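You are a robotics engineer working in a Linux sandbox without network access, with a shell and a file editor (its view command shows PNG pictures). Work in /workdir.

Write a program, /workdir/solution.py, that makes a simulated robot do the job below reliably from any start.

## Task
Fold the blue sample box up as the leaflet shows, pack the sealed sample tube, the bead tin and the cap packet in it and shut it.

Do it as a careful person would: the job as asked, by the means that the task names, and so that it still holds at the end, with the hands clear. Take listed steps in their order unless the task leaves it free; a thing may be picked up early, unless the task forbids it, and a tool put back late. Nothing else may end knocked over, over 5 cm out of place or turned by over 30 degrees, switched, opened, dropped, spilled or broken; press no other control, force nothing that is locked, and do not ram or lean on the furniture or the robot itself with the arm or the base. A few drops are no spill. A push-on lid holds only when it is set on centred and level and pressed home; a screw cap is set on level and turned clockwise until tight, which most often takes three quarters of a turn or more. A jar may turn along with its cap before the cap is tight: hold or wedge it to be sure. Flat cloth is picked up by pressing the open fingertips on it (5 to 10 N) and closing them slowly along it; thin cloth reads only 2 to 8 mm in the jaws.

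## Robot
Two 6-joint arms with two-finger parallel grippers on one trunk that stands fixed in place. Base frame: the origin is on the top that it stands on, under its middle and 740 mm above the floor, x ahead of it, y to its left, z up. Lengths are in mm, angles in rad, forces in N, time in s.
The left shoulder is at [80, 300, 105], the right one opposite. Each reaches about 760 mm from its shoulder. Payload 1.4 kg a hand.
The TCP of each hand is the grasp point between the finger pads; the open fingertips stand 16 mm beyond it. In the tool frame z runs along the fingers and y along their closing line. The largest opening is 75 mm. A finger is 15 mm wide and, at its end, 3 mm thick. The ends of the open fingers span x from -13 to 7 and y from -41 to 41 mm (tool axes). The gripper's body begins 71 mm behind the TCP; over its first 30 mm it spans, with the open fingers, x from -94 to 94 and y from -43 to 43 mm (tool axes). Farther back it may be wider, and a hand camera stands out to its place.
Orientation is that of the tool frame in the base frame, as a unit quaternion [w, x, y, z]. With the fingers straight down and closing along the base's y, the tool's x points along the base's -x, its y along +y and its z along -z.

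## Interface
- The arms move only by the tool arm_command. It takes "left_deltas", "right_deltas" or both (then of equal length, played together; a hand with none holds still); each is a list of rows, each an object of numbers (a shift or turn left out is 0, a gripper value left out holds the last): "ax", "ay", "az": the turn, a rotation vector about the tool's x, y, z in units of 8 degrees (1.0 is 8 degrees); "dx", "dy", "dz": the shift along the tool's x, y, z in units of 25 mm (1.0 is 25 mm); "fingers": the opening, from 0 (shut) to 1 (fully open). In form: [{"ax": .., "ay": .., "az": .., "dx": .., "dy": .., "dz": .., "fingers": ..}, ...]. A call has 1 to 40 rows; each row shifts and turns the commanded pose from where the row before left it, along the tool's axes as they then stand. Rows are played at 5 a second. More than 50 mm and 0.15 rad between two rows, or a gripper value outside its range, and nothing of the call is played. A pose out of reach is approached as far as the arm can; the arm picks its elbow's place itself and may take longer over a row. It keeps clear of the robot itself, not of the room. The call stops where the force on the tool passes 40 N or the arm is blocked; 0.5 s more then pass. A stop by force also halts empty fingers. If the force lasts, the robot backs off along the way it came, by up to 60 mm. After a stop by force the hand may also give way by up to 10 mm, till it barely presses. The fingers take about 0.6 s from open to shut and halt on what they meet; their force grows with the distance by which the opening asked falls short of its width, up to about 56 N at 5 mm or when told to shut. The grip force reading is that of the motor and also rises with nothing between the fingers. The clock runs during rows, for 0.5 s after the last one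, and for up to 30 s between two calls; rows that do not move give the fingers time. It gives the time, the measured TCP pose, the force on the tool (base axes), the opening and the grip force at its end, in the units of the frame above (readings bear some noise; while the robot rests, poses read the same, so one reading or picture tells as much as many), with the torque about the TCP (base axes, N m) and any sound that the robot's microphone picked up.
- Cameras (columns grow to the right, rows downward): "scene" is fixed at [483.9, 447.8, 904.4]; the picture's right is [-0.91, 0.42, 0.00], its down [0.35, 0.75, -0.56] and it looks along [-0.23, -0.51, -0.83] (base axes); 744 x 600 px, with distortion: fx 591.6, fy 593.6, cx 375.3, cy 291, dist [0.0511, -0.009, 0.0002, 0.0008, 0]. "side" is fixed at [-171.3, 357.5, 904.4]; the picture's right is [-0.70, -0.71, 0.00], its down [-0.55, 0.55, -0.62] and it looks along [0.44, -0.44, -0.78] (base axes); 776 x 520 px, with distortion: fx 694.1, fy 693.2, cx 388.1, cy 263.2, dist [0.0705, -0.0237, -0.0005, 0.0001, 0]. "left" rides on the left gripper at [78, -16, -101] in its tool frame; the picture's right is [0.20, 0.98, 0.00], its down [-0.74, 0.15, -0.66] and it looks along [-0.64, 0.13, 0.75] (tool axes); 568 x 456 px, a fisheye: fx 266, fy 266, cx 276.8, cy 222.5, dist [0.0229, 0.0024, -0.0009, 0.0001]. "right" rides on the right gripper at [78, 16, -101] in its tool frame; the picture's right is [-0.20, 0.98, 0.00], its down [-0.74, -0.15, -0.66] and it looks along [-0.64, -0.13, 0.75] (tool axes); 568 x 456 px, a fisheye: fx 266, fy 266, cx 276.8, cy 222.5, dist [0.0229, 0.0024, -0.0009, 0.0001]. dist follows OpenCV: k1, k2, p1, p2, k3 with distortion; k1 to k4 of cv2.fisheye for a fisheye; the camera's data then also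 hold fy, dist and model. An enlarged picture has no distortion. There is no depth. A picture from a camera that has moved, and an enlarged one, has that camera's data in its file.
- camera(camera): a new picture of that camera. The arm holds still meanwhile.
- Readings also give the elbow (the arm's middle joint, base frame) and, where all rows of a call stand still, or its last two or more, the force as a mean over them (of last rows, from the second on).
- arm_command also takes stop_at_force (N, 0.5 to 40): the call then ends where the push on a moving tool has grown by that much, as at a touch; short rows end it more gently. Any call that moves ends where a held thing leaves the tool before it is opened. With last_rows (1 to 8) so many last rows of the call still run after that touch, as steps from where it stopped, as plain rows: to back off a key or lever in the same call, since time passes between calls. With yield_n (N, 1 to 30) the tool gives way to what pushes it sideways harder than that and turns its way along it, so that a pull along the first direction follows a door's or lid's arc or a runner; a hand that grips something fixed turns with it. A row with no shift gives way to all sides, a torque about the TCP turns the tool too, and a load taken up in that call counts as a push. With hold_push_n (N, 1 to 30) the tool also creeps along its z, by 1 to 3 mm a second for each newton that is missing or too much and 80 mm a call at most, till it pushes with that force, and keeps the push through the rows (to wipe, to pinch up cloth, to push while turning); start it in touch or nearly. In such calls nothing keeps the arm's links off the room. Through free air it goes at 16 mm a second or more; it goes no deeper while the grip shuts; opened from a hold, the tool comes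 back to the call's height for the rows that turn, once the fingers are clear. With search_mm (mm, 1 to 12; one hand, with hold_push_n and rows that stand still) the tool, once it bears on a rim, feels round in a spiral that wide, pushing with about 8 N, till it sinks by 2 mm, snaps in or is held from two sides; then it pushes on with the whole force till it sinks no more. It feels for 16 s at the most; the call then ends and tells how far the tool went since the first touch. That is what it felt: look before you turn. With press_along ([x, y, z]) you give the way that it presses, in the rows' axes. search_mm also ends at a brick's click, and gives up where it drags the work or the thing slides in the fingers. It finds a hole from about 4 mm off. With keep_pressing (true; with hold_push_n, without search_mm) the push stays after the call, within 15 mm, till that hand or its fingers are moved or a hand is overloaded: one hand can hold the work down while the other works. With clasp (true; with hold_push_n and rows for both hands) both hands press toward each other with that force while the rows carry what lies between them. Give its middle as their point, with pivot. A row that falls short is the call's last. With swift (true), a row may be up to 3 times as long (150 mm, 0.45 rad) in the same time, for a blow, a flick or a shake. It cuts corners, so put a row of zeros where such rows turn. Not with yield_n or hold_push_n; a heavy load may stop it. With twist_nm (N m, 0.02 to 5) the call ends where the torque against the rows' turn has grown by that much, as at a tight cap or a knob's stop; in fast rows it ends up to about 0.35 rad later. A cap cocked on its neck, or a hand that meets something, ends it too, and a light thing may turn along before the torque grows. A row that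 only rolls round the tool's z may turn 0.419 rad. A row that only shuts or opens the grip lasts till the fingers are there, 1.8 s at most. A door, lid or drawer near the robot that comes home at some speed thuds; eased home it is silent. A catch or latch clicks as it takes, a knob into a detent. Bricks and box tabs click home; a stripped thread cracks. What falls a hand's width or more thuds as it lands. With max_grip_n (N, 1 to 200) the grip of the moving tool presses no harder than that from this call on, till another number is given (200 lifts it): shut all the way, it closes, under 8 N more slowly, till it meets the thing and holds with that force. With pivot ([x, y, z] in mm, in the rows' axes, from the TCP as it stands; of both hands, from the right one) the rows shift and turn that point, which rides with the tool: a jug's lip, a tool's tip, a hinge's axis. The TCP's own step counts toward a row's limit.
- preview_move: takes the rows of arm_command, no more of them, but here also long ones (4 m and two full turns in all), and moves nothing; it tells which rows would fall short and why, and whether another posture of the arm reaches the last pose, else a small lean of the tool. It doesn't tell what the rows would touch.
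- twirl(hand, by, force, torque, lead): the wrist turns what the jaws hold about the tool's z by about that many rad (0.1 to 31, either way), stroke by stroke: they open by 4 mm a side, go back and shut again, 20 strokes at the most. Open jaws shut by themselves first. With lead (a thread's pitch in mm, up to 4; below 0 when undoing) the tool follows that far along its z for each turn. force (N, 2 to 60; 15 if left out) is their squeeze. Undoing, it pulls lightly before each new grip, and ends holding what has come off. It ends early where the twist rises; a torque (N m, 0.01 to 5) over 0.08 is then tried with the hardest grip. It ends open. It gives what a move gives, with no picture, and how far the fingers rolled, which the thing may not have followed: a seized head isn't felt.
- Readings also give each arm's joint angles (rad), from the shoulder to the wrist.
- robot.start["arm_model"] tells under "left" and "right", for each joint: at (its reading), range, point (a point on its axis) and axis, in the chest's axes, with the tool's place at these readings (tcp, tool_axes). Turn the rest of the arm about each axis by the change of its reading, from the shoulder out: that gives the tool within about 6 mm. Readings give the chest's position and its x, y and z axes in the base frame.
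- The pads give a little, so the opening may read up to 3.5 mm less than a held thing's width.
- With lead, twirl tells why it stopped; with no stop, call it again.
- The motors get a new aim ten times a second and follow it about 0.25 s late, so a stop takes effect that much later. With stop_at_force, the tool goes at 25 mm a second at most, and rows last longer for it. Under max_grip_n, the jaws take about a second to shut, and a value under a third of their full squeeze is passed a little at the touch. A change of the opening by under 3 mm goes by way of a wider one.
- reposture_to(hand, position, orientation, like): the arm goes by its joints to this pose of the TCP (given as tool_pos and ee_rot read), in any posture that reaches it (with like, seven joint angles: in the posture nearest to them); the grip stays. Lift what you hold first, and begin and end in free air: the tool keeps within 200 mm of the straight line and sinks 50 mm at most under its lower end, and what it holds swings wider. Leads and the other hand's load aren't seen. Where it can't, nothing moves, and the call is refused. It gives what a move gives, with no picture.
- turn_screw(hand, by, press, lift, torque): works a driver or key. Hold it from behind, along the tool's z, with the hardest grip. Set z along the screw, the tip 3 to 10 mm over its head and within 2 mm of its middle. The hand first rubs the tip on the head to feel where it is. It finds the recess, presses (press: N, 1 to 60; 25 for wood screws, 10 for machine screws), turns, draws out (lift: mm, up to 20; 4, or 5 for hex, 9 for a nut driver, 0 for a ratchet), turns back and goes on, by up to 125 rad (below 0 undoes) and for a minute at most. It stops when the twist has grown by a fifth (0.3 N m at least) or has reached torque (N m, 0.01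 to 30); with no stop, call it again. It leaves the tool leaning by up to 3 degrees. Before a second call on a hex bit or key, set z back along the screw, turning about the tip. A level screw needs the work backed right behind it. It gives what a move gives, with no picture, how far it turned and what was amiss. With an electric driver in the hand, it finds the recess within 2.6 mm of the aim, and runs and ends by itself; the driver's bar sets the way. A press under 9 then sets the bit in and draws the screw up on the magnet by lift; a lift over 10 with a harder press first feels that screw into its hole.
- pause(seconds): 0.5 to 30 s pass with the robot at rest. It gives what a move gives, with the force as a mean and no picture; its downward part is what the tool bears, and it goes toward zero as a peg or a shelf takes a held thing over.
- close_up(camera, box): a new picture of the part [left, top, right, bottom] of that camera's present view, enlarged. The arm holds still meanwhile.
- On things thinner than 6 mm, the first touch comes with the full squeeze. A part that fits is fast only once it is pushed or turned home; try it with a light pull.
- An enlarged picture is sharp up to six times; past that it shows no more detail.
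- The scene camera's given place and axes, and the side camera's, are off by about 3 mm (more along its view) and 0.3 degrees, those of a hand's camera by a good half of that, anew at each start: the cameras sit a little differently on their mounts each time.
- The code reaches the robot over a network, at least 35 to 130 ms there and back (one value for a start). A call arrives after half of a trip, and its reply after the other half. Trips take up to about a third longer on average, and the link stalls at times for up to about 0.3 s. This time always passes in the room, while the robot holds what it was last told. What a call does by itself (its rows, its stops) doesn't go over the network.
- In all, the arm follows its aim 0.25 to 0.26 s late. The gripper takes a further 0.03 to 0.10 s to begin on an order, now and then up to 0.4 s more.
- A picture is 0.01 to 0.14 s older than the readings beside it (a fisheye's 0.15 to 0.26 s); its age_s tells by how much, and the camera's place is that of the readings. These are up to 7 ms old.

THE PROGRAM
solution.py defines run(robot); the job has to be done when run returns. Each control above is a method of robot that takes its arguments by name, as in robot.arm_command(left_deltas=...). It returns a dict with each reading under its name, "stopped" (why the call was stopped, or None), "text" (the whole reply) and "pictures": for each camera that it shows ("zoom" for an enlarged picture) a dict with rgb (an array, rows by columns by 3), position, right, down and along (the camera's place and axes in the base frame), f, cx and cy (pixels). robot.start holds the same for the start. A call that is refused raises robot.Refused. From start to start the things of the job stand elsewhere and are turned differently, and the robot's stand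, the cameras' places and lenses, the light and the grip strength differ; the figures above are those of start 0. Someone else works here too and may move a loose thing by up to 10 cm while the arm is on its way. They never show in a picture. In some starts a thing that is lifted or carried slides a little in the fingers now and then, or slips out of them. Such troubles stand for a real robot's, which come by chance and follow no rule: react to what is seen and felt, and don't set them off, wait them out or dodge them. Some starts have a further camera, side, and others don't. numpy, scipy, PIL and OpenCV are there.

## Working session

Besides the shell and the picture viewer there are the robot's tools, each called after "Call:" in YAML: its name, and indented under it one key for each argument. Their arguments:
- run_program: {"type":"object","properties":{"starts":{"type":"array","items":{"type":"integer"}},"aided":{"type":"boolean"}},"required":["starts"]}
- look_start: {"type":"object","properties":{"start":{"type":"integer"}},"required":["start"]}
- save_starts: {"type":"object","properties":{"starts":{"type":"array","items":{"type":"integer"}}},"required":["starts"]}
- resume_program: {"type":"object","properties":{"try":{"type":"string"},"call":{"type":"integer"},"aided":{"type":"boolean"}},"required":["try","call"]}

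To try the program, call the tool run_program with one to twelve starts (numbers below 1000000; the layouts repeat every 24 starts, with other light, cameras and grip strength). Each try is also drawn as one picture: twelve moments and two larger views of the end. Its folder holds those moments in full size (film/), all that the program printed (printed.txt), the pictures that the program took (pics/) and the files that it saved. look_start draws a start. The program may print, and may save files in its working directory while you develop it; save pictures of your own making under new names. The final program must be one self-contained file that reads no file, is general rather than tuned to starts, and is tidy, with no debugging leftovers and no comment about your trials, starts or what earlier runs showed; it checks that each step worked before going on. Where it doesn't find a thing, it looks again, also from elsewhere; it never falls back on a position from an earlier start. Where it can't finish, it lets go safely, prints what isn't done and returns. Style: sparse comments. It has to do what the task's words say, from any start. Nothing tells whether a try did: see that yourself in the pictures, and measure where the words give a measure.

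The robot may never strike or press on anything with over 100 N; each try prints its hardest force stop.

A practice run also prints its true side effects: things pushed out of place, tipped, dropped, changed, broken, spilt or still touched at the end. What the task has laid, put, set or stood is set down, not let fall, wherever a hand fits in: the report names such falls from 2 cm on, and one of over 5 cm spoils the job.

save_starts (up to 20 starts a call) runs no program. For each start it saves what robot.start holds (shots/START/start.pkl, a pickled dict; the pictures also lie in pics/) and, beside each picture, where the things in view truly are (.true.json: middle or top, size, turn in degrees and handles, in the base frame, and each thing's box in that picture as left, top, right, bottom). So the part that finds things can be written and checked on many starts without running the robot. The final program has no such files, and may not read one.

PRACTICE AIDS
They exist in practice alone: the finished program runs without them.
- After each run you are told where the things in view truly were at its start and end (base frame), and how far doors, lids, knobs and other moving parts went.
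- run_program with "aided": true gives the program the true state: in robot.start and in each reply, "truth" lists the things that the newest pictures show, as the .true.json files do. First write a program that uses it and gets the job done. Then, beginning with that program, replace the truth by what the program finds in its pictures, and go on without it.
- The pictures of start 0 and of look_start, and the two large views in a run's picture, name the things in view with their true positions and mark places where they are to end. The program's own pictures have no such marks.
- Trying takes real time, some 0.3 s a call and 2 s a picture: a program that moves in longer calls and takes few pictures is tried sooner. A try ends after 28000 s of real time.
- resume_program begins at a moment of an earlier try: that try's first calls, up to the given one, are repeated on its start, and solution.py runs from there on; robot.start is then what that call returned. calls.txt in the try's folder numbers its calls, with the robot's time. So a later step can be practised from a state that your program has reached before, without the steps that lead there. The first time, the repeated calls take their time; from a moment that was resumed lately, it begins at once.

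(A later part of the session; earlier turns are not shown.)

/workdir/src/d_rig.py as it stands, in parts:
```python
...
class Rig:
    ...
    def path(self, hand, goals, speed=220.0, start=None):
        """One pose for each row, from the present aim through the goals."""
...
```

View /workdir/tmp/pre.png

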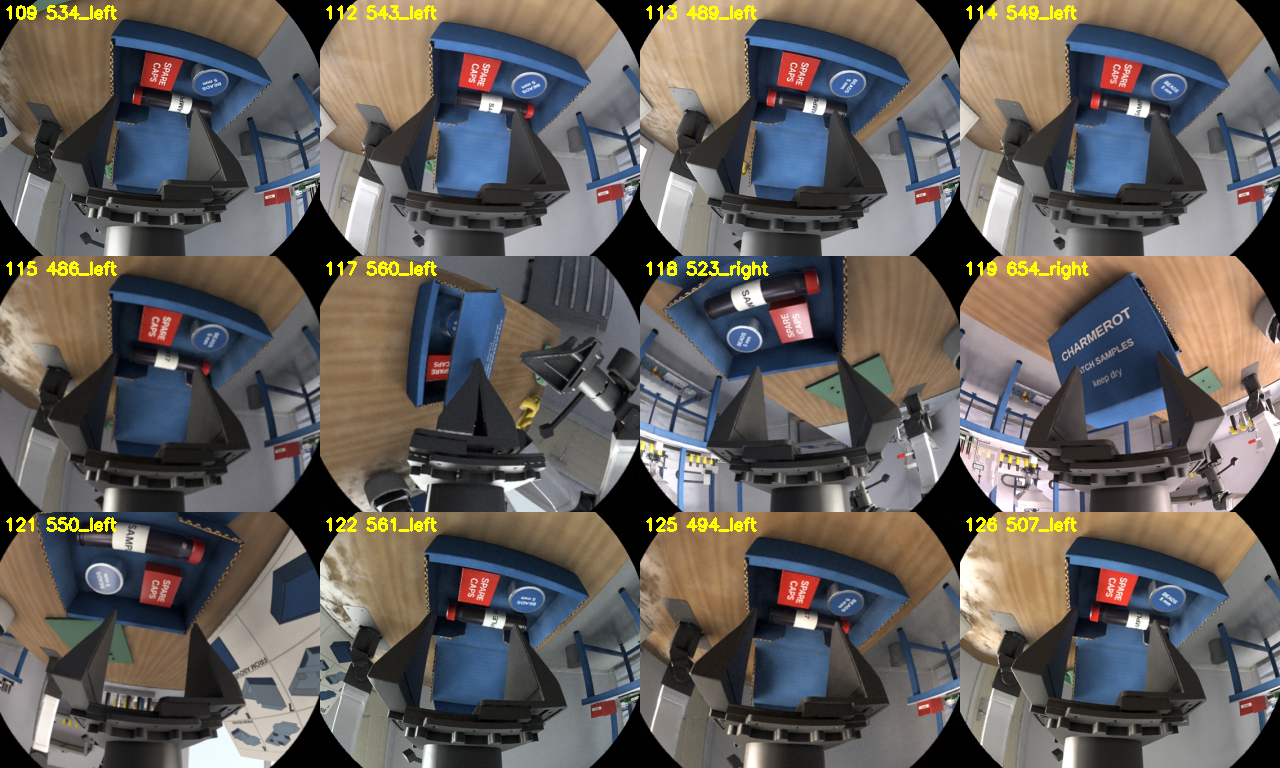

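View /workdir/tmp/end.png

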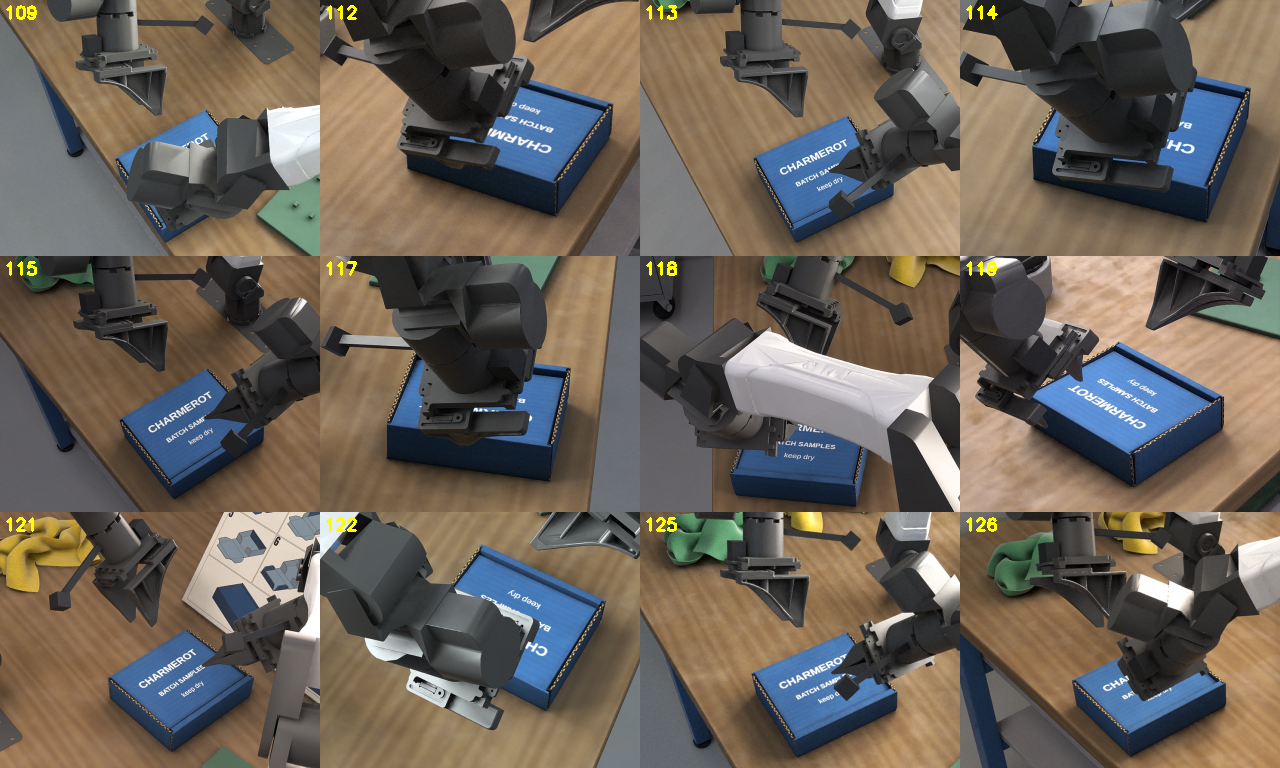

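```bash
cd /workdir && python - <<'E'
import glob,cv2,numpy as np,os
def tile(f,t,w=256,h=205):
    im=cv2.resize(cv2.imread(f),(w,h),interpolation=cv2.INTER_AREA); cv2.putText(im,t,(4,16),0,0.5,(0,255,255),2); return im
rows=[]
for s,n in ((117,10),(119,15)):
    fs=[f for f in sorted(glob.glob(f'runs/086_start{s}/pics/*.png')) if f.endswith(('left.png','right.png'))][-n:]
    ims=[tile(f,f'{s} '+os.path.basename(f)[:-4]) for f in fs]
    rows+=[np.hstack(ims[i:i+5]) for i in range(0,n,5)]
cv2.imwrite('tmp/m.png',np.vstack(rows))
E
tail -n 95 runs/086_start119/calls.txt | awk '{printf "%s %s %s; ", $1,$2,substr($4,1,3)}'; echo; grep -n "def lid_strokes" -A48 src/f_strokes.py
```

```text
529 938.7 cam; 530 938.8 cam; 531 940.3 arm; 532 945.1 arm; 533 947.1 arm; 534 950.6 arm; 535 952.9 arm; 536 956.9 arm; 537 958.9 arm; 538 961.5 pau; 539 961.6 cam; 540 961.7 cam; 541 961.8 clo; 542 961.9 clo; 543 973.2 arm; 544 978.3 arm; 545 980.1 arm; 546 981.9 arm; 547 983.3 arm; 548 989.9 arm; 549 993.2 arm; 550 993.2 cam; 551 993.3 clo; 552 993.4 clo; 553 994.8 cam; 554 994.9 cam; 555 1001.9 arm; 556 1002.0 cam; 557 1002.5 cam; 558 1002.6 cam; 559 1006.7 arm; 560 1011.3 arm; 561 1011.4 cam; 562 1011.5 clo; 563 1012.4 cam; 564 1012.5 cam; 565 1021.2 arm; 566 1024.8 arm; 567 1024.9 cam; 568 1025.0 clo; 569 1025.1 clo; 570 1026.7 cam; 571 1026.8 cam; 572 1034.8 arm; 573 1043.4 arm; 574 1043.5 cam; 575 1043.6 cam; 576 1045.2 arm; 577 1049.2 arm; 578 1051.2 arm; 579 1054.7 arm; 580 1056.9 arm; 581 1061.0 arm; 582 1063.0 arm; 583 1065.5 pau; 584 1065.6 cam; 585 1065.7 cam; 586 1065.8 clo; 587 1065.9 clo; 588 1072.8 arm; 589 1081.3 arm; 590 1081.3 cam; 591 1081.4 cam; 592 1082.3 cam; 593 1082.4 cam; 594 1085.4 arm; 595 1087.2 arm; 596 1092.6 arm; 597 1095.4 arm; 598 1099.7 arm; 599 1099.7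 cam; 600 1099.8 clo; 601 1099.9 clo; 602 1101.4 cam; 603 1101.5 cam; 604 1110.0 arm; 605 1115.2 arm; 606 1115.3 cam; 607 1115.4 cam; 608 1116.1 cam; 609 1116.2 cam; 610 1119.1 arm; 611 1123.2 arm; 612 1125.2 arm; 613 1128.6 arm; 614 1130.8 arm; 615 1135.0 arm; 616 1137.0 arm; 617 1139.6 pau; 618 1139.7 cam; 619 1139.7 cam; 620 1139.8 clo; 621 1139.9 clo; 622 1148.4 arm; 623 1150.6 arm; 
189:def lid_strokes(back, front, wall, lid):
190-    """Speeds, and pairs of poses for the hand behind the box and the hand before it.
191-
192-    The first pushes the lid over and then holds it, one finger backing the wall. The second steadies the box,
193-    bends the flap in with its upper finger while the lower one rides on the front wall, and presses the lid down.
194-    """
195-    def push(wall, lid, gap, force):
196-        at, inward = along_lid(wall, lid, last=np.interp(wall + lid, (45, 80), (72, 52)))
197-        return back.pose(*at - (gap + CARD / 2) * inward, 52, 58, INNER, force * inward)
198-
199-    def hold(lid, force=0):
200-        return back.pose(-CARD / 2, 34, np.interp(lid, (45, 70, 90), (54, 31, 13)), 58, OUTER, (force, -2.5))
201-
202-    def before(gap, z, opening, *force):
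203-        return front.pose(-CARD / 2 - gap, z, 68, opening, OUTER, force or (0, 0))
204-
205-    def above(z, force=0):
206-        return front.pose(22, z, 40, 0, MIDDLE, (0, -force))
207-
208-    start = push(max(wall - 5, 40 - lid), lid, 17, 0)
209-    over = [push(wall, lid, 0, 0), push((wall + 90) / 2, lid + 4, 0, 1.5), push(90, max(lid + 8, 26), 0, 3),
210-            push(90, max(lid + 8, 45), 0, 3), hold(max(lid + 8, 55), 4), hold(69, 4)]
211-    clear = hold(70).shifted(-4 * back.u)
212-    return [
213-        (120, [(start.shifted(-70 * back.u), before(35, 55, 0)), (start, before(12, 35, 0))]),
214-        (60, [(pose, before(0, 35, 0, force, 0)) for pose, force in zip(over, (0, 1.5, 3, 3, 4, 4))] + [(hold(69), before(1, 35, 0))]),
215-        (120, [(hold(69), before(*at)) for at in ((45, 35, 0), (45, 68, 36), (8, 68, 36))]),
216-        (30, [(hold(69), before(8, 50, 36)), (hold(71, 1), before(8, 34, 36, 0, -2)), *[(hold(71, 13), before(0, 33, 36, 13, 0))] * 2,
217-              (hold(80, 11), before(0, 17, 36, 11, -6)), (hold(83), before(2, 17, 36))]),
218-        (120, [(hold(83), pose) for pose in (before(25, 25, 36), before(25, 85, 0), above(80))]),
219-        (40, [(hold(82), above(62)), (hold(82), above(48, 2)), *[(hold(80, 5), above(45, 1.5))] * 10, (clear, above(45, 1.5))]),
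220-        (100, [(clear.shifted(-36 * back.u + 40 * Z), pose) for pose in (above(45, 1.5), above(55), above(115))])]
```

View /workdir/tmp/m.png

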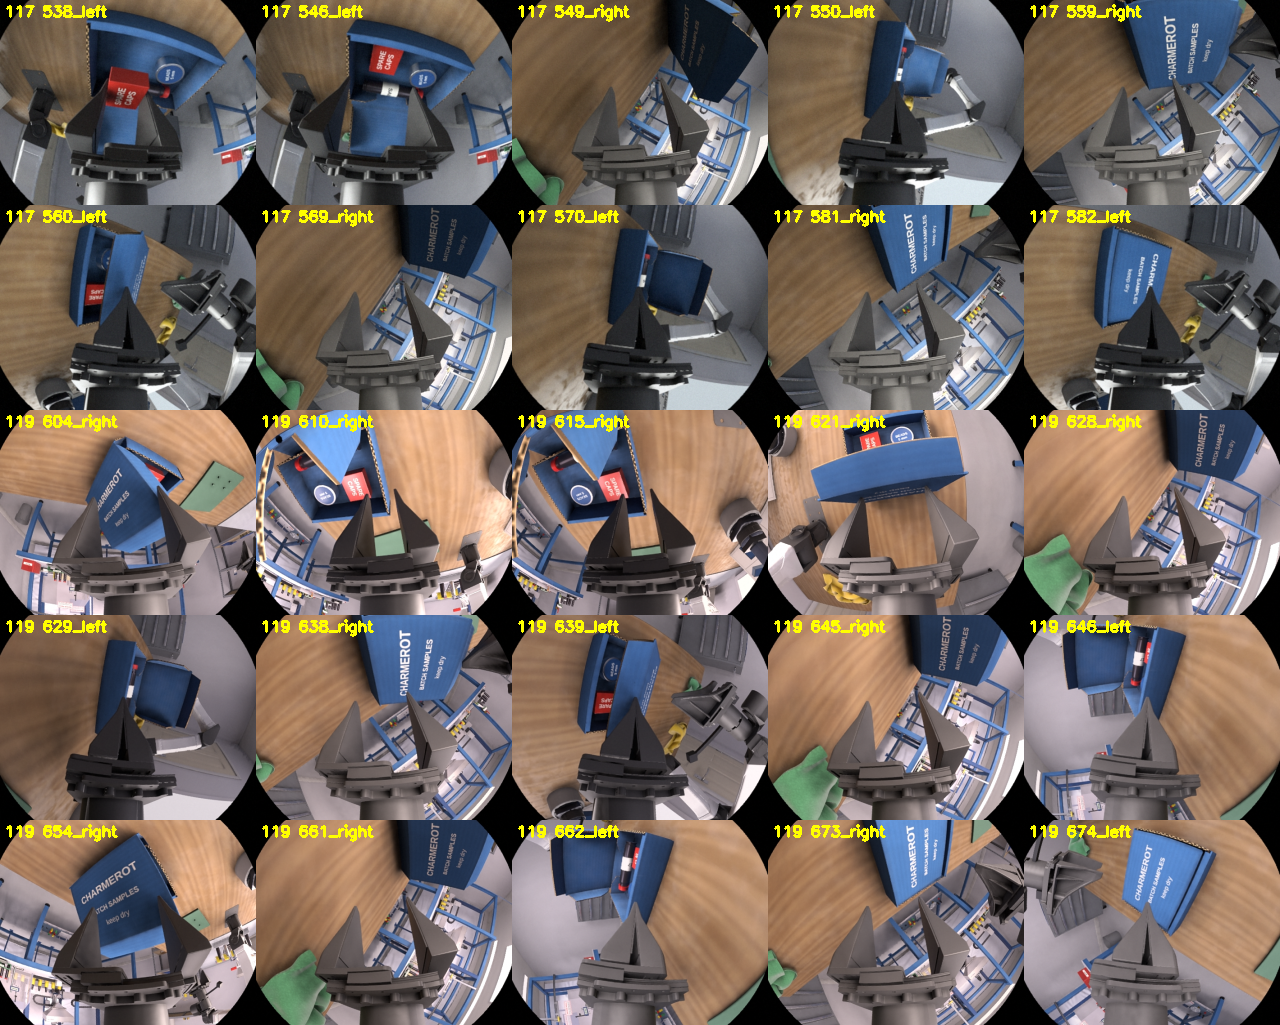

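Call:
run_program:
  starts: [127,128,129,130,131,134,135,140,144,147,148,156]

```text
start 127: the program ran to its end; ended at 787 s after 424 calls; force stops 1, the hardest at 40 N; side effects: none; picture: runs/087_start127/film.png
truly, at the start (base frame, mm): blue sample box middle [245.0, -133.0, 2.0], turned 150.0 degrees; sealed sample tube middle [253.0, 155.0, 21.0], turned -88.0 degrees; blue sample box inside top [244.0, -135.0, 3.0], turned 150.0 degrees; bead tin middle [156.0, 193.0, 18.0], turned -88.0 degrees; cap packet middle [159.0, 109.0, 18.0], turned -84.0 degrees; blue sample box left back ear middle [288.0, -263.0, 2.0], turned to 0.0 degrees (shut 90.0, open 0.0); blue sample box left side middle [334.0, -185.0, 2.0], turned to 0.0 degrees (shut 90.0, open 0.0); blue sample box left lid wing middle [235.0, -335.0, 2.0], turned to 0.0 degrees (shut 90.0, open 0.0); blue sample box left front ear middle [381.0, -105.0, 2.0], turned to -0.0 degrees (shut 90.0, open 0.0); blue sample box back wall middle [199.0, -211.0, 2.0], turned to -0.0 degrees (shut 90.0, open 0.0); sample board middle [203.0, 153.0, 7.0], turned -88.0 degrees; blue sample box lid middle [156.0, -285.0, 2.0], turned to 0.0 degrees (shut 90.0, open 0.0); green wiping cloth middle [242.0, -518.0, 19.0], its own corners [[267.0, -587.0, 1.0], [330.0, -507.0, 19.0], [292.0, -480.0, 19.0], [179.0, -600.0, 1.0]], 28% lying open; blue sample box front wall middle [291.0, -55.0, 2.0], turned to -0.0 degrees (shut 90.0, open 0.0); blue sample box wall top middle [303.0, -33.0, 2.0], turned to -0.0 degrees (shut 90.0, open 0.0); blue sample box lid flap middle [115.0, -355.0, 2.0], turned to 0.0 degrees (shut 90.0, open 0.0)
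truly, at the end (base frame, mm): blue sample box middle [314.0, -103.0, 2.0], turned 174.0 degrees; blue sample box inside top [314.0, -104.0, 3.0], turned 174.0 degrees; green wiping cloth middle [242.0, -518.0, 20.0], its own corners [[267.0, -587.0, 1.0], [330.0, -507.0, 19.0], [292.0, -480.0, 19.0], [179.0, -600.0, 1.0]], 28% lying open; blue sample box back wall middle [307.0, -172.0, 23.0], turned to 87.2 degrees (shut 90.0, open 0.0); sample board middle [203.0, 153.0, 7.0], turned -88.0 degrees; yellow wiping cloth middle [8.0, -514.0, 16.0], its own corners [[98.0, -496.0, 12.0], [63.0, -422.0, 1.0], [-35.0, -432.0, 2.0], [-19.0, -614.0, 1.0]], 36% lying open; blue sample box lid middle [314.0, -110.0, 43.0], turned to 94.2 degrees (shut 90.0, open 0.0); short black tube middle [111.0, 680.0, 63.0], turned 90.0 degrees; blue sample box left lid wing middle [388.0, -115.0, 27.0], turned to 97.6 degrees (shut 90.0, open 0.0); blue sample box left side middle [396.0, -111.0, 23.0], turned to 89.4 degrees (shut 90.0, open 0.0); blue sample box right lid wing middle [239.0, -99.0, 27.0], turned to 94.5 degrees (shut 90.0, open 0.0); blue sample box right side middle [233.0, -94.0, 23.0], turned to 89.4 degrees (shut 90.0, open 0.0); short silver tube middle [53.0, 680.0, 63.0], turned 90.0 degrees; blue sample box lid flap middle [320.0, -45.0, 24.0], turned to 85.3 degrees (shut 90.0, open 0.0); blue sample box wall top middle [321.0, -37.0, 45.0], turned to 85.4 degrees (shut 90.0, open 0.0); blue sample box inner wall middle [321.0, -41.0, 24.0], turned to 93.7 degrees (shut 90.0, open 0.0)
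truly, parts that move: blue sample box left back ear turns from 90 (shut) to 0 (open) degrees: 0 at the start, -18.7 to 160.3 on the way, 89.6 at the end; blue sample box left side turns from 90 (shut) to 0 (open) degrees: 0 at the start, 0 to 142.8 on the way, 89.4 at the end; blue sample box left lid wing turns from 90 (shut) to 0 (open) degrees: 0 at the start, -1.5 to 167.2 on the way, 97.6 at the end; blue sample box left front ear turns from 90 (shut) to 0 (open) degrees: -0 at the start, -18.7 to 152.6 on the way, 89.5 at the end; blue sample box back wall turns from 90 (shut) to 0 (open) degrees: -0 at the start, -0.4 to 90.6 on the way, 87.2 at the end; blue sample box lid turns from 90 (shut) to 0 (open) degrees: 0 at the start, -0.2 to 94.2 on the way, 94.2 at the end; blue sample box front wall turns from 90 (shut) to 0 (open) degrees: -0 at the start, -0.2 to 93.9 on the way, 89.3 at the end; blue sample box wall top turns from 90 (shut) to 0 (open) degrees: -0 at the start, -0.1 to 124.9 on the way, 85.4 at the end

start 128: the program ran to its end; ended at 849 s after 457 calls; force stops 0; side effects: none; picture: runs/087_start128/film.png
truly, at the start (base frame, mm): blue sample box middle [228.0, -235.0, 2.0], turned 122.0 degrees; sealed sample tube middle [235.0, 33.0, 21.0], turned -150.0 degrees; blue sample box inside top [226.0, -236.0, 3.0], turned 122.0 degrees; bead tin middle [225.0, 135.0, 18.0], turned -150.0 degrees; cap packet middle [152.0, 94.0, 18.0], turned -146.0 degrees; blue sample box left front ear middle [361.0, -273.0, 2.0], turned to -0.0 degrees (shut 90.0, open 0.0); blue sample box left side middle [283.0, -322.0, 2.0], turned to 0.0 degrees (shut 90.0, open 0.0); blue sample box wall top middle [326.0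, -173.0, 2.0], turned to -0.0 degrees (shut 90.0, open 0.0); blue sample box front wall middle [304.0, -187.0, 2.0], turned to -0.0 degrees (shut 90.0, open 0.0); blue sample box inner wall middle [346.0, -160.0, 2.0], turned to -0.0 degrees (shut 90.0, open 0.0); blue sample box left back ear middle [206.0, -370.0, 2.0], turned to 0.0 degrees (shut 90.0, open 0.0); blue sample box back wall middle [151.0, -283.0, 2.0], turned to -0.0 degrees (shut 90.0, open 0.0); blue sample box right front ear middle [251.0, -98.0, 2.0], turned to -0.0 degrees (shut 90.0, open 0.0); blue sample box right side middle [173.0, -148.0, 2.0], turned to 0.0 degrees (shut 90.0, open 0.0); sample board middle [211.0, 76.0, 7.0], turned -150.0 degrees; blue sample box left lid wing middle [126.0, -409.0, 2.0], turned to 0.0 degrees (shut 90.0, open 0.0)
truly, at the end (base frame, mm): blue sample box middle [334.0, -170.0, 2.0], turned 164.0 degrees; sealed sample tube middle [325.0, -201.0, 16.0], turned 165.0 degrees; blue sample box inside top [334.0, -172.0, 3.0], turned 164.0 degrees; cap packet middle [307.0, -144.0, 13.0], turned 165.0 degrees; blue sample box back wall middle [315.0, -238.0, 23.0], turned to 87.3 degrees (shut 90.0, open 0.0); blue sample box right back ear middle [261.0, -218.0, 23.0], turned to 89.8 degrees (shut 90.0, open 0.0); blue sample box lid middle [332.0, -177.0, 41.0], turned to 95.6 degrees (shut 90.0, open 0.0); short black tube middle [61.0, 530.0, 63.0], turned 90.0 degrees; blue sample box left lid wing middle [406.0, -196.0, 25.0], turned to 94.0 degrees (shut 90.0, open 0.0); blue sample box left side middle [413.0, -193.0, 23.0], turned to 89.7 degrees (shut 90.0, open 0.0); blue sample box right lid wing middle [260.0, -154.0, 25.0], turned to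 92.4 degrees (shut 90.0, open 0.0); green wiping cloth middle [192.0, -668.0, 19.0], its own corners [[217.0, -737.0, 1.0], [280.0, -657.0, 19.0], [242.0, -630.0, 19.0], [129.0, -750.0, 1.0]], 28% lying open; blue sample box right side middle [256.0, -148.0, 23.0], turned to 89.7 degrees (shut 90.0, open 0.0); blue sample box wall top middle [353.0, -107.0, 45.0], turned to 83.0 degrees (shut 90.0, open 0.0); blue sample box lid flap middle [350.0, -115.0, 21.0], turned to 84.0 degrees (shut 90.0, open 0.0); blue sample box inner wall middle [352.0, -111.0, 24.0], turned to 96.0 degrees (shut 90.0, open 0.0)
truly, parts that move: blue sample box left front ear turns from 90 (shut) to 0 (open) degrees: -0 at the start, -13.8 to 143.9 on the way, 89.5 at the end; blue sample box left side turns from 90 (shut) to 0 (open) degrees: 0 at the start, 0 to 141 on the way, 89.7 at the end; blue sample box wall top turns from 90 (shut) to 0 (open) degrees: -0 at the start, -0.3 to 113.7 on the way, 83 at the end; blue sample box front wall turns from 90 (shut) to 0 (open) degrees: -0 at the start, -0.2 to 93.7 on the way, 89.4 at the end; blue sample box inner wall turns from 90 (shut) to 0 (open) degrees: -0 at the start, -1.5 to 100.8 on the way, 96 at the end; blue sample box left back ear turns from 90 (shut) to 0 (open) degrees: 0 at the start, -13.8 to 156.5 on the way, 89.8 at the end; blue sample box back wall turns from 90 (shut) to 0 (open) degrees: -0 at the start, -0.5 to 90.6 on the way, 87.3 at the end; blue sample box right front ear turns from 90 (shut) to 0 (open) degrees: -0 at the start, -46.4 to 148 on the way, 89.5 at the end

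start 129: the program ran to its end; ended at 869 s after 480 calls; force stops 0; side effects: none; picture: runs/087_start129/film.png
truly, at the start (base frame, mm): blue sample box middle [269.0, -196.0, 2.0], turned -176.0 degrees; sealed sample tube middle [282.0, 241.0, 21.0], turned -37.0 degrees; blue sample box inside top [269.0, -197.0, 3.0], turned -176.0 degrees; bead tin middle [191.0, 189.0, 18.0], turned -37.0 degrees; cap packet middle [258.0, 139.0, 18.0], turned -33.0 degrees; blue sample box left back ear middle [377.0, -279.0, 2.0], turned to 0.0 degrees (shut 90.0, open 0.0); blue sample box left lid wing middle [374.0, -368.0, 2.0], turned to 0.0 degrees (shut 90.0, open 0.0); blue sample box left side middle [372.0, -189.0, 2.0], turned to 0.0 degrees (shut 90.0, open 0.0); blue sample box back wall middle [275.0, -286.0, 2.0], turned to -0.0 degrees (shut 90.0, open 0.0); blue sample box lid middle [281.0, -372.0, 2.0], turned to 0.0 degrees (shut 90.0, open 0.0); sample board middle [251.0, 200.0, 7.0], turned -37.0 degrees; blue sample box lid flap middle [286.0, -452.0, 2.0], turned to 0.0 degrees (shut 90.0, open 0.0); blue sample box left front ear middle [365.0, -96.0, 2.0], turned to -0.0 degrees (shut 90.0, open 0.0); blue sample box right lid wing middle [188.0, -380.0, 2.0], turned to 0.0 degrees (shut 90.0, open 0.0); blue sample box right back ear middle [172.0, -292.0, 2.0], turned to 0.0 degrees (shut 90.0, open 0.0); blue sample box front wall middle [263.0, -105.0, 2.0], turned to -0.0 degrees (shut 90.0, open 0.0)
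truly, at the end (base frame, mm): blue sample box middle [316.0, -79.0, 2.0], turned 176.0 degrees; sealed sample tube middle [312.0, -121.0, 16.0], turned 176.0 degrees; blue sample box inside top [316.0, -81.0, 3.0], turned 176.0 degrees; bead tin middle [344.0, -56.0, 13.0], turned -160.0 degrees; cap packet middle [288.0, -49.0, 13.0], turned -94.0 degrees; green wiping cloth middle [242.0, -618.0, 19.0], its own corners [[267.0, -687.0, 1.0], [330.0, -607.0, 19.0], [292.0, -580.0, 19.0], [179.0, -700.0, 1.0]], 28% lying open; short black tube middle [111.0, 580.0, 63.0], turned 90.0 degrees; sample board middle [251.0, 200.0, 7.0], turned -37.0 degrees; short silver tube middle [53.0, 580.0, 63.0], turned 90.0 degrees; blue sample box back wall middle [311.0, -149.0, 23.0], turned to 87.3 degrees (shut 90.0, open 0.0); blue sample box left back ear middle [369.0, -148.0, 23.0], turned to 91.0 degrees (shut 90.0, open 0.0); blue sample box right back ear middle [254.0, -141.0, 23.0], turned to 90.5 degrees (shut 90.0, open 0.0); short black tube middle [-5.0, 580.0, 63.0], turned 90.0 degrees; blue sample box lid middle [315.0, -86.0, 43.0], turned to 94.2 degrees (shut 90.0, open 0.0); yellow wiping cloth middle [8.0, -614.0, 16.0], its own corners [[98.0, -596.0, 12.0], [63.0, -522.0, 1.0], [-35.0, -532.0, 2.0], [-19.0, -714.0, 1.0]], 36% lying open; blue sample box left lid wing middle [391.0, -89.0, 27.0], turned to 94.9 degrees (shut 90.0, open 0.0)
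truly, parts that move: blue sample box left back ear turns from 90 (shut) to 0 (open) degrees: 0 at the start, -17.6 to 164.4 on the way, 91 at the end; blue sample box left lid wing turns from 90 (shut) to 0 (open) degrees: 0 at the start, 0 to 164.6 on the way, 94.9 at the end; blue sample box left side turns from 90 (shut) to 0 (open) degrees: 0 at the start, 0 to 142.4 on the way, 89.4 at the end; blue sample box back wall turns from 90 (shut) to 0 (open) degrees: -0 at the start, -0.4 to 90.7 on the way, 87.3 at the end; blue sample box lid turns from 90 (shut) to 0 (open) degrees: 0 at the start, -0.2 to 94.2 on the way, 94.2 at the end; blue sample box lid flap turns from 90 (shut) to 0 (open) degrees: 0 at the start, 0 to 97.3 on the way, 83.7 at the end; blue sample box left front ear turns from 90 (shut) to 0 (open) degrees: -0 at the start, -17.6 to 149 on the way, 89.5 at the end; blue sample box right lid wing turns from 90 (shut) to 0 (open) degrees: 0 at the start, 0 to 150.9 on the way, 87.4 at the end
Letting go to look again: the lid does not stay shut

start 130: the program ran to its end; ended at 742 s after 391 calls; force stops 0; side effects: none; picture: runs/087_start130/film.png
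truly, at the start (base frame, mm): blue sample box middle [260.0, -163.0, 2.0], turned 152.0 degrees; sealed sample tube middle [202.0, 194.0, 21.0], turned 105.0 degrees; blue sample box inside top [259.0, -164.0, 3.0], turned 152.0 degrees; bead tin middle [306.0, 178.0, 18.0], turned 105.0 degrees; cap packet middle [284.0, 259.0, 18.0], turned 109.0 degrees; blue sample box left back ear middle [309.0, -290.0, 2.0], turned to 0.0 degrees (shut 90.0, open 0.0); blue sample box left side middle [351.0, -211.0, 2.0], turned to 0.0 degrees (shut 90.0, open 0.0); blue sample box left lid wing middle [259.0, -364.0, 2.0], turned to 0.0 degrees (shut 90.0, open 0.0); blue sample box left front ear middle [394.0, -128.0, 2.0], turned to -0.0 degrees (shut 90.0, open 0.0); sample board middle [251.0, 207.0, 7.0], turned 105.0 degrees; blue sample box back wall middle [218.0, -243.0, 2.0], turned to -0.0 degrees (shut 90.0, open 0.0); blue sample box lid middle [178.0, -319.0, 2.0], turned to 0.0 degrees (shut 90.0, open 0.0); blue sample box front wall middle [302.0, -82.0, 2.0], turned to -0.0 degrees (shut 90.0, open 0.0); blue sample box wall top middle [313.0, -60.0, 2.0], turned to -0.0 degrees (shut 90.0, open 0.0); blue sample box inner wall middle [325.0, -39.0, 2.0], turned to 0.0 degrees (shut 90.0, open 0.0); blue sample box lid flap middle [140.0, -391.0, 2.0], turned to 0.0 degrees (shut 90.0, open 0.0)
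truly, at the end (base frame, mm): blue sample box middle [311.0, -105.0, 2.0], turned 175.0 degrees; sealed sample tube middle [305.0, -134.0, 16.0], turned -5.0 degrees; blue sample box inside top [311.0, -107.0, 3.0], turned 175.0 degrees; bead tin middle [345.0, -86.0, 13.0], turned 10.0 degrees; cap packet middle [279.0, -81.0, 13.0], turned 84.0 degrees; green wiping cloth middle [242.0, -618.0, 19.0], its own corners [[267.0, -687.0, 1.0], [330.0, -607.0, 19.0], [292.0, -580.0, 19.0], [179.0, -700.0, 1.0]], 28% lying open; sample board middle [251.0, 207.0, 7.0], turned 105.0 degrees; short black tube middle [111.0, 580.0, 63.0], turned 90.0 degrees; blue sample box back wall middle [305.0, -175.0, 23.0], turned to 87.1 degrees (shut 90.0, open 0.0); blue sample box left back ear middle [363.0, -176.0, 23.0], turned to 89.6 degrees (shut 90.0, open 0.0); blue sample box right back ear middle [248.0, -166.0, 23.0], turned to 89.6 degrees (shut 90.0, open 0.0); short silver tube middle [53.0, 580.0, 63.0], turned 90.0 degrees; blue sample box lid middle [311.0, -113.0, 44.0], turned to 93.5 degrees (shut 90.0, open 0.0); blue sample box left lid wing middle [386.0, -116.0, 28.0], turned to 95.7 degrees (shut 90.0, open 0.0); blue sample box right lid wing middle [234.0, -104.0, 28.0], turned to 89.4 degrees (shut 90.0, open 0.0); blue sample box left side middle [393.0, -112.0, 23.0], turned to 89.2 degrees (shut 90.0, open 0.0)
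truly, parts that move: blue sample box left back ear turns from 90 (shut) to 0 (open) degrees: 0 at the start, -23.8 to 160.8 on the way, 89.6 at the end; blue sample box left side turns from 90 (shut) to 0 (open) degrees: 0 at the start, 0 to 147 on the way, 89.2 at the end; blue sample box left lid wing turns from 90 (shut) to 0 (open) degrees: 0 at the start, 0 to 165.7 on the way, 95.7 at the end; blue sample box left front ear turns from 90 (shut) to 0 (open) degrees: -0 at the start, -23.5 to 151.4 on the way, 89.5 at the end; blue sample box back wall turns from 90 (shut) to 0 (open) degrees: -0 at the start, -0.3 to 90.6 on the way, 87.1 at the end; blue sample box lid turns from 90 (shut) to 0 (open) degrees: 0 at the start, -0.2 to 93.5 on the way, 93.5 at the end; blue sample box front wall turns from 90 (shut) to 0 (open) degrees: -0 at the start, -0.2 to 92.5 on the way, 89.3 at the end; blue sample box wall top turns from 90 (shut) to 0 (open) degrees: -0 at the start, -0 to 133.6 on the way, 85.3 at the end

start 131: the program ran to its end; ended at 892 s after 505 calls; force stops 2, the hardest at 40 N; side effects: none; picture: runs/087_start131/film.png
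truly, at the start (base frame, mm): blue sample box middle [303.0, -231.0, 2.0], turned 158.0 degrees; sealed sample tube middle [355.0, 195.0, 21.0], turned -74.0 degrees; blue sample box inside top [303.0, -232.0, 3.0], turned 158.0 degrees; bead tin middle [252.0, 208.0, 18.0], turned -74.0 degrees; cap packet middle [275.0, 128.0, 18.0], turned -70.0 degrees; blue sample box left side middle [398.0, -270.0, 2.0], turned to 0.0 degrees (shut 90.0, open 0.0); blue sample box left back ear middle [364.0, -353.0, 2.0], turned to 0.0 degrees (shut 90.0, open 0.0); blue sample box left front ear middle [434.0, -184.0, 2.0], turned to -0.0 degrees (shut 90.0, open 0.0); blue sample box back wall middle [268.0, -315.0, 2.0], turned to -0.0 degrees (shut 90.0, open 0.0); sample board middle [307.0, 181.0, 7.0], turned -74.0 degrees; blue sample box left lid wing middle [321.0, -432.0, 2.0], turned to 0.0 degrees (shut 90.0, open 0.0); blue sample box front wall middle [338.0, -147.0, 2.0], turned to -0.0 degrees (shut 90.0, open 0.0); blue sample box wall top middle [347.0, -124.0, 2.0], turned to -0.0 degrees (shut 90.0, open 0.0); blue sample box lid middle [236.0, -394.0, 2.0], turned to 0.0 degrees (shut 90.0, open 0.0); blue sample box inner wall middle [357.0, -101.0, 2.0], turned to 0.0 degrees (shut 90.0, open 0.0); blue sample box right side middle [208.0, -191.0, 2.0], turned to 0.0 degrees (shut 90.0, open 0.0)
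truly, at the end (base frame, mm): blue sample box middle [292.0, -141.0, 2.0], turned -180.0 degrees; sealed sample tube middle [290.0, -175.0, 16.0], turned 0.0 degrees; blue sample box inside top [292.0, -143.0, 3.0], turned -180.0 degrees; bead tin middle [323.0, -120.0, 13.0], turned 167.0 degrees; cap packet middle [258.0, -120.0, 13.0], turned -89.0 degrees; short black tube middle [161.0, 530.0, 63.0], turned 90.0 degrees; blue sample box back wall middle [292.0, -211.0, 23.0], turned to 87.5 degrees (shut 90.0, open 0.0); blue sample box left back ear middle [350.0, -206.0, 23.0], turned to 90.1 degrees (shut 90.0, open 0.0); green wiping cloth middle [292.0, -668.0, 19.0], its own corners [[317.0, -737.0, 1.0], [380.0, -657.0, 19.0], [342.0, -630.0, 19.0], [229.0, -750.0, 1.0]], 28% lying open; sample board middle [307.0, 181.0, 7.0], turned -74.0 degrees; blue sample box lid middle [292.0, -148.0, 41.0], turned to 95.2 degrees (shut 90.0, open 0.0); blue sample box left lid wing middle [368.0, -145.0, 25.0], turned to 93.5 degrees (shut 90.0, open 0.0); blue sample box left side middle [374.0, -141.0, 23.0], turned to 89.6 degrees (shut 90.0, open 0.0); blue sample box right side middle [210.0, -141.0, 23.0], turned to 89.6 degrees (shut 90.0, open 0.0); filler tool head middle [39.0, 650.0, 249.0], slid to 0.0 (shut 0.0, open 40.0); yellow wiping cloth middle [58.0, -664.0, 16.0], its own corners [[148.0, -646.0, 12.0], [113.0, -572.0, 1.0], [15.0, -582.0, 2.0], [31.0, -764.0, 1.0]], 36% lying open
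truly, parts that move: blue sample box left side turns from 90 (shut) to 0 (open) degrees: 0 at the start, 0 to 143.4 on the way, 89.6 at the end; blue sample box left back ear turns from 90 (shut) to 0 (open) degrees: 0 at the start, -20.1 to 158.8 on the way, 90.1 at the end; blue sample box left front ear turns from 90 (shut) to 0 (open) degrees: -0 at the start, -20.2 to 131.7 on the way, 89.5 at the end; blue sample box back wall turns from 90 (shut) to 0 (open) degrees: -0 at the start, -0.4 to 90.6 on the way, 87.5 at the end; blue sample box left lid wing turns from 90 (shut) to 0 (open) degrees: 0 at the start, 0 to 162.4 on the way, 93.5 at the end; blue sample box front wall turns from 90 (shut) to 0 (open) degrees: -0 at the start, -0.1 to 93.7 on the way, 89.4 at the end; blue sample box wall top turns from 90 (shut) to 0 (open) degrees: -0 at the start, -0.1 to 107 on the way, 81.6 at the end; blue sample box lid turns from 90 (shut) to 0 (open) degrees: 0 at the start, -0.2 to 95.2 on the way, 95.2 at the end
Letting go to look again: left hand out of reach, approached as far as the arm can: row 1 (row 1: joint 4 at its end (1 is at the shoulder); short by 7.0 mm and 0.0 rad)

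start 134: the program ran to its end; ended at 863 s after 452 calls; force stops 0; side effects: none; picture: runs/087_start134/film.png
truly, at the start (base frame, mm): blue sample box middle [201.0, -184.0, 2.0], turned -2.0 degrees; sealed sample tube middle [368.0, 276.0, 21.0], turned -70.0 degrees; blue sample box inside top [201.0, -182.0, 3.0], turned -2.0 degrees; bead tin middle [263.0, 282.0, 18.0], turned -70.0 degrees; cap packet middle [292.0, 203.0, 18.0], turned -66.0 degrees; sample board middle [320.0, 258.0, 7.0], turned -70.0 degrees; blue sample box right front ear middle [300.0, -281.0, 2.0], turned to -0.0 degrees (shut 90.0, open 0.0); blue sample box right side middle [304.0, -188.0, 2.0], turned to 0.0 degrees (shut 90.0, open 0.0); blue sample box wall top middle [197.0, -299.0, 2.0], turned to -0.0 degrees (shut 90.0, open 0.0); blue sample box front wall middle [198.0, -274.0, 2.0], turned to -0.0 degrees (shut 90.0, open 0.0); blue sample box inner wall middle [196.0, -324.0, 2.0], turned to 0.0 degrees (shut 90.0, open 0.0); blue sample box right back ear middle [308.0, -98.0, 2.0], turned to 0.0 degrees (shut 90.0, open 0.0); blue sample box back wall middle [205.0, -93.0, 2.0], turned to -0.0 degrees (shut 90.0, open 0.0); green wiping cloth middle [292.0, -568.0, 19.0], its own corners [[317.0, -637.0, 1.0], [380.0, -557.0, 19.0], [342.0, -530.0, 19.0], [229.0, -650.0, 1.0]], 28% lying open; blue sample box lid flap middle [212.0, 73.0, 2.0], turned to 0.0 degrees (shut 90.0, open 0.0); blue sample box right lid wing middle [302.0, -9.0, 2.0], turned to 0.0 degrees (shut 90.0, open 0.0)
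truly, at the end (base frame, mm): blue sample box middle [315.0, -110.0, 2.0], turned 179.0 degrees; sealed sample tube middle [313.0, -144.0, 16.0], turned 179.0 degrees; blue sample box inside top [315.0, -112.0, 3.0], turned 179.0 degrees; bead tin middle [348.0, -90.0, 13.0], turned 139.0 degrees; cap packet middle [284.0, -88.0, 13.0], turned -93.0 degrees; green wiping cloth middle [292.0, -568.0, 19.0], its own corners [[317.0, -637.0, 1.0], [380.0, -557.0, 19.0], [342.0, -530.0, 19.0], [229.0, -650.0, 1.0]], 28% lying open; sample board middle [320.0, 258.0, 7.0], turned -70.0 degrees; short black tube middle [161.0, 630.0, 63.0], turned 90.0 degrees; blue sample box back wall middle [314.0, -180.0, 23.0], turned to 87.2 degrees (shut 90.0, open 0.0); blue sample box right back ear middle [256.0, -175.0, 23.0], turned to 89.6 degrees (shut 90.0, open 0.0); blue sample box left back ear middle [371.0, -177.0, 23.0], turned to 89.6 degrees (shut 90.0, open 0.0); short silver tube middle [103.0, 630.0, 63.0], turned 90.0 degrees; yellow wiping cloth middle [58.0, -564.0, 16.0], its own corners [[148.0, -546.0, 12.0], [113.0, -472.0, 1.0], [15.0, -482.0, 2.0], [31.0, -664.0, 1.0]], 36% lying open; blue sample box lid middle [315.0, -117.0, 43.0], turned to 93.9 degrees (shut 90.0, open 0.0); blue sample box right lid wing middle [238.0, -113.0, 27.0], turned to 89.1 degrees (shut 90.0, open 0.0); blue sample box left lid wing middle [390.0, -116.0, 27.0], turned to 96.5 degrees (shut 90.0, open 0.0)
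truly, parts that move: blue sample box right front ear turns from 90 (shut) to 0 (open) degrees: -0 at the start, -18.2 to 146.7 on the way, 89.5 at the end; blue sample box right side turns from 90 (shut) to 0 (open) degrees: 0 at the start, 0 to 142.6 on the way, 89.3 at the end; blue sample box wall top turns from 90 (shut) to 0 (open) degrees: -0 at the start, -0.1 to 127.3 on the way, 84.2 at the end; blue sample box front wall turns from 90 (shut) to 0 (open) degrees: -0 at the start, -0.2 to 95.7 on the way, 89.3 at the end; blue sample box inner wall turns from 90 (shut) to 0 (open) degrees: 0 at the start, -1.3 to 98.3 on the way, 94.8 at the end; blue sample box right back ear turns from 90 (shut) to 0 (open) degrees: 0 at the start, -18.1 to 157 on the way, 89.6 at the end; blue sample box back wall turns from 90 (shut) to 0 (open) degrees: -0 at the start, -0.4 to 90.6 on the way, 87.2 at the end; blue sample box lid flap turns from 90 (shut) to 0 (open) degrees: 0 at the start, 0 to 102.3 on the way, 85.6 at the end

start 135: the program ran to its end; ended at 1041 s after 544 calls; force stops 0; side effects: none; picture: runs/087_start135/film.png
truly, at the start (base frame, mm): blue sample box middle [297.0, -230.0, 2.0], turned -141.0 degrees; sealed sample tube middle [279.0, 116.0, 21.0], turned -93.0 degrees; blue sample box inside top [298.0, -232.0, 3.0], turned -141.0 degrees; bead tin middle [186.0, 164.0, 18.0], turned -93.0 degrees; cap packet middle [181.0, 80.0, 18.0], turned -89.0 degrees; blue sample box back wall middle [354.0, -301.0, 2.0], turned to -0.0 degrees (shut 90.0, open 0.0); blue sample box lid middle [408.0, -367.0, 2.0], turned to -0.0 degrees (shut 90.0, open 0.0); blue sample box left back ear middle [433.0, -235.0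, 2.0], turned to 0.0 degrees (shut 90.0, open 0.0); blue sample box left lid wing middle [482.0, -310.0, 2.0], turned to 0.0 degrees (shut 90.0, open 0.0); blue sample box left side middle [376.0, -165.0, 2.0], turned to 0.0 degrees (shut 90.0, open 0.0); blue sample box right back ear middle [274.0, -365.0, 2.0], turned to 0.0 degrees (shut 90.0, open 0.0); blue sample box right lid wing middle [338.0, -428.0, 2.0], turned to 0.0 degrees (shut 90.0, open 0.0); blue sample box lid flap middle [459.0, -429.0, 2.0], turned to 0.0 degrees (shut 90.0, open 0.0); blue sample box right side middle [217.0, -296.0, 2.0], turned to 0.0 degrees (shut 90.0, open 0.0); blue sample box front wall middle [239.0, -160.0, 2.0], turned to -0.0 degrees (shut 90.0, open 0.0); blue sample box left front ear middle [317.0, -93.0, 2.0], turned to -0.0 degrees (shut 90.0, open 0.0)
truly, at the end (base frame, mm): blue sample box middle [336.0, -167.0, 2.0], turned 165.0 degrees; sealed sample tube middle [325.0, -199.0, 16.0], turned 165.0 degrees; blue sample box inside top [336.0, -169.0, 3.0], turned 165.0 degrees; bead tin middle [373.0, -157.0, 13.0], turned -138.0 degrees; cap packet middle [310.0, -142.0, 13.0], turned -106.0 degrees; short black tube middle [161.0, 530.0, 63.0], turned 90.0 degrees; blue sample box back wall middle [317.0, -235.0, 23.0], turned to 87.3 degrees (shut 90.0, open 0.0); blue sample box left back ear middle [374.0, -246.0, 23.0], turned to 89.4 degrees (shut 90.0, open 0.0); short silver tube middle [103.0, 530.0, 63.0], turned 90.0 degrees; blue sample box right back ear middle [263.0, -216.0, 23.0], turned to 89.4 degrees (shut 90.0, open 0.0); blue sample box lid middle [334.0, -174.0, 42.0], turned to 94.9 degrees (shut 90.0, open 0.0); green wiping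 cloth middle [292.0, -668.0, 19.0], its own corners [[317.0, -737.0, 1.0], [380.0, -657.0, 19.0], [342.0, -630.0, 19.0], [229.0, -750.0, 1.0]], 28% lying open; blue sample box left lid wing middle [408.0, -192.0, 26.0], turned to 95.2 degrees (shut 90.0, open 0.0); short black tube middle [45.0, 530.0, 63.0], turned 90.0 degrees; blue sample box left side middle [415.0, -189.0, 23.0], turned to 89.5 degrees (shut 90.0, open 0.0); blue sample box right lid wing middle [263.0, -152.0, 26.0], turned to 97.8 degrees (shut 90.0, open 0.0)
truly, parts that move: blue sample box back wall turns from 90 (shut) to 0 (open) degrees: -0 at the start, -0.3 to 90.7 on the way, 87.3 at the end; blue sample box lid turns from 90 (shut) to 0 (open) degrees: -0 at the start, -0.2 to 94.9 on the way, 94.9 at the end; blue sample box left back ear turns from 90 (shut) to 0 (open) degrees: 0 at the start, -23.9 to 155.8 on the way, 89.4 at the end; blue sample box left lid wing turns from 90 (shut) to 0 (open) degrees: 0 at the start, 0 to 163.7 on the way, 95.2 at the end; blue sample box left side turns from 90 (shut) to 0 (open) degrees: 0 at the start, 0 to 147 on the way, 89.5 at the end; blue sample box right back ear turns from 90 (shut) to 0 (open) degrees: 0 at the start, -20.2 to 156.4 on the way, 89.4 at the end; blue sample box right lid wing turns from 90 (shut) to 0 (open) degrees: 0 at the start, 0 to 167.6 on the way, 97.8 at the end; blue sample box lid flap turns from 90 (shut) to 0 (open) degrees: 0 at the start, 0 to 101.5 on the way, 84.6 at the end
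Letting go to look again: the box has been moved
Letting go to look again: right hand out of reach, approached as far as the arm can: row 2 (row 2: the arm would meet the other arm; short by 10.0 mm and 0.035 rad)

start 140: the program ran to its end; ended at 1095 s after 561 calls; force stops 5, the hardest at 44 N; side effects: none; picture: runs/087_start140/film.png
truly, at the start (base frame, mm): blue sample box middle [228.0, -243.0, 2.0], turned -142.0 degrees; sealed sample tube middle [283.0, 31.0, 21.0], turned -111.0 degrees; blue sample box inside top [229.0, -244.0, 3.0], turned -142.0 degrees; bead tin middle [209.0, 104.0, 18.0], turned -111.0 degrees; cap packet middle [179.0, 26.0, 18.0], turned -107.0 degrees; blue sample box left lid wing middle [412.0, -326.0, 2.0], turned to 0.0 degrees (shut 90.0, open 0.0); blue sample box left back ear middle [365.0, -250.0, 2.0], turned to 0.0 degrees (shut 90.0, open 0.0); blue sample box lid middle [337.0, -382.0, 2.0], turned to 0.0 degrees (shut 90.0, open 0.0); blue sample box back wall middle [284.0, -314.0, 2.0], turned to -0.0 degrees (shut 90.0, open 0.0); blue sample box lid flap middle [387.0, -445.0, 2.0], turned to 0.0 degrees (shut 90.0, open 0.0); blue sample box left side middle [309.0, -179.0, 2.0], turned to 0.0 degrees (shut 90.0, open 0.0); blue sample box right lid wing middle [266.0, -441.0, 2.0], turned to 0.0 degrees (shut 90.0, open 0.0); blue sample box right back ear middle [203.0, -377.0, 2.0], turned to 0.0 degrees (shut 90.0, open 0.0); blue sample box left front ear middle [252.0, -106.0, 2.0], turned to -0.0 degrees (shut 90.0, open 0.0); blue sample box right side middle [147.0, -307.0, 2.0], turned to 0.0 degrees (shut 90.0, open 0.0); blue sample box front wall middle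 [172.0, -172.0, 2.0], turned to -0.0 degrees (shut 90.0, open 0.0)
truly, at the end (base frame, mm): blue sample box middle [330.0, -172.0, 2.0], turned 163.0 degrees; sealed sample tube middle [319.0, -203.0, 16.0], turned 164.0 degrees; blue sample box inside top [330.0, -173.0, 3.0], turned 163.0 degrees; bead tin middle [366.0, -163.0, 13.0], turned -158.0 degrees; cap packet middle [307.0, -145.0, 13.0], turned -106.0 degrees; short black tube middle [161.0, 530.0, 63.0], turned 90.0 degrees; blue sample box back wall middle [310.0, -239.0, 23.0], turned to 87.2 degrees (shut 90.0, open 0.0); blue sample box left back ear middle [366.0, -251.0, 23.0], turned to 89.5 degrees (shut 90.0, open 0.0); blue sample box right back ear middle [256.0, -219.0, 23.0], turned to 89.5 degrees (shut 90.0, open 0.0); blue sample box lid middle [328.0, -179.0, 43.0], turned to 93.8 degrees (shut 90.0, open 0.0); green wiping cloth middle [292.0, -668.0, 19.0], its own corners [[317.0, -737.0, 1.0], [380.0, -657.0, 19.0], [342.0, -630.0, 19.0], [229.0, -750.0, 1.0]], 28% lying open; blue sample box left lid wing middle [402.0, -198.0, 27.0], turned to 93.8 degrees (shut 90.0, open 0.0); blue sample box left side middle [409.0, -195.0, 23.0], turned to 89.3 degrees (shut 90.0, open 0.0); blue sample box right lid wing middle [257.0, -155.0, 27.0], turned to 96.2 degrees (shut 90.0, open 0.0); blue sample box right side middle [252.0, -148.0, 23.0], turned to 89.3 degrees (shut 90.0, open 0.0); blue sample box wall top middle [349.0, -109.0, 45.0], turned to 86.0 degrees (shut 90.0, open 0.0)
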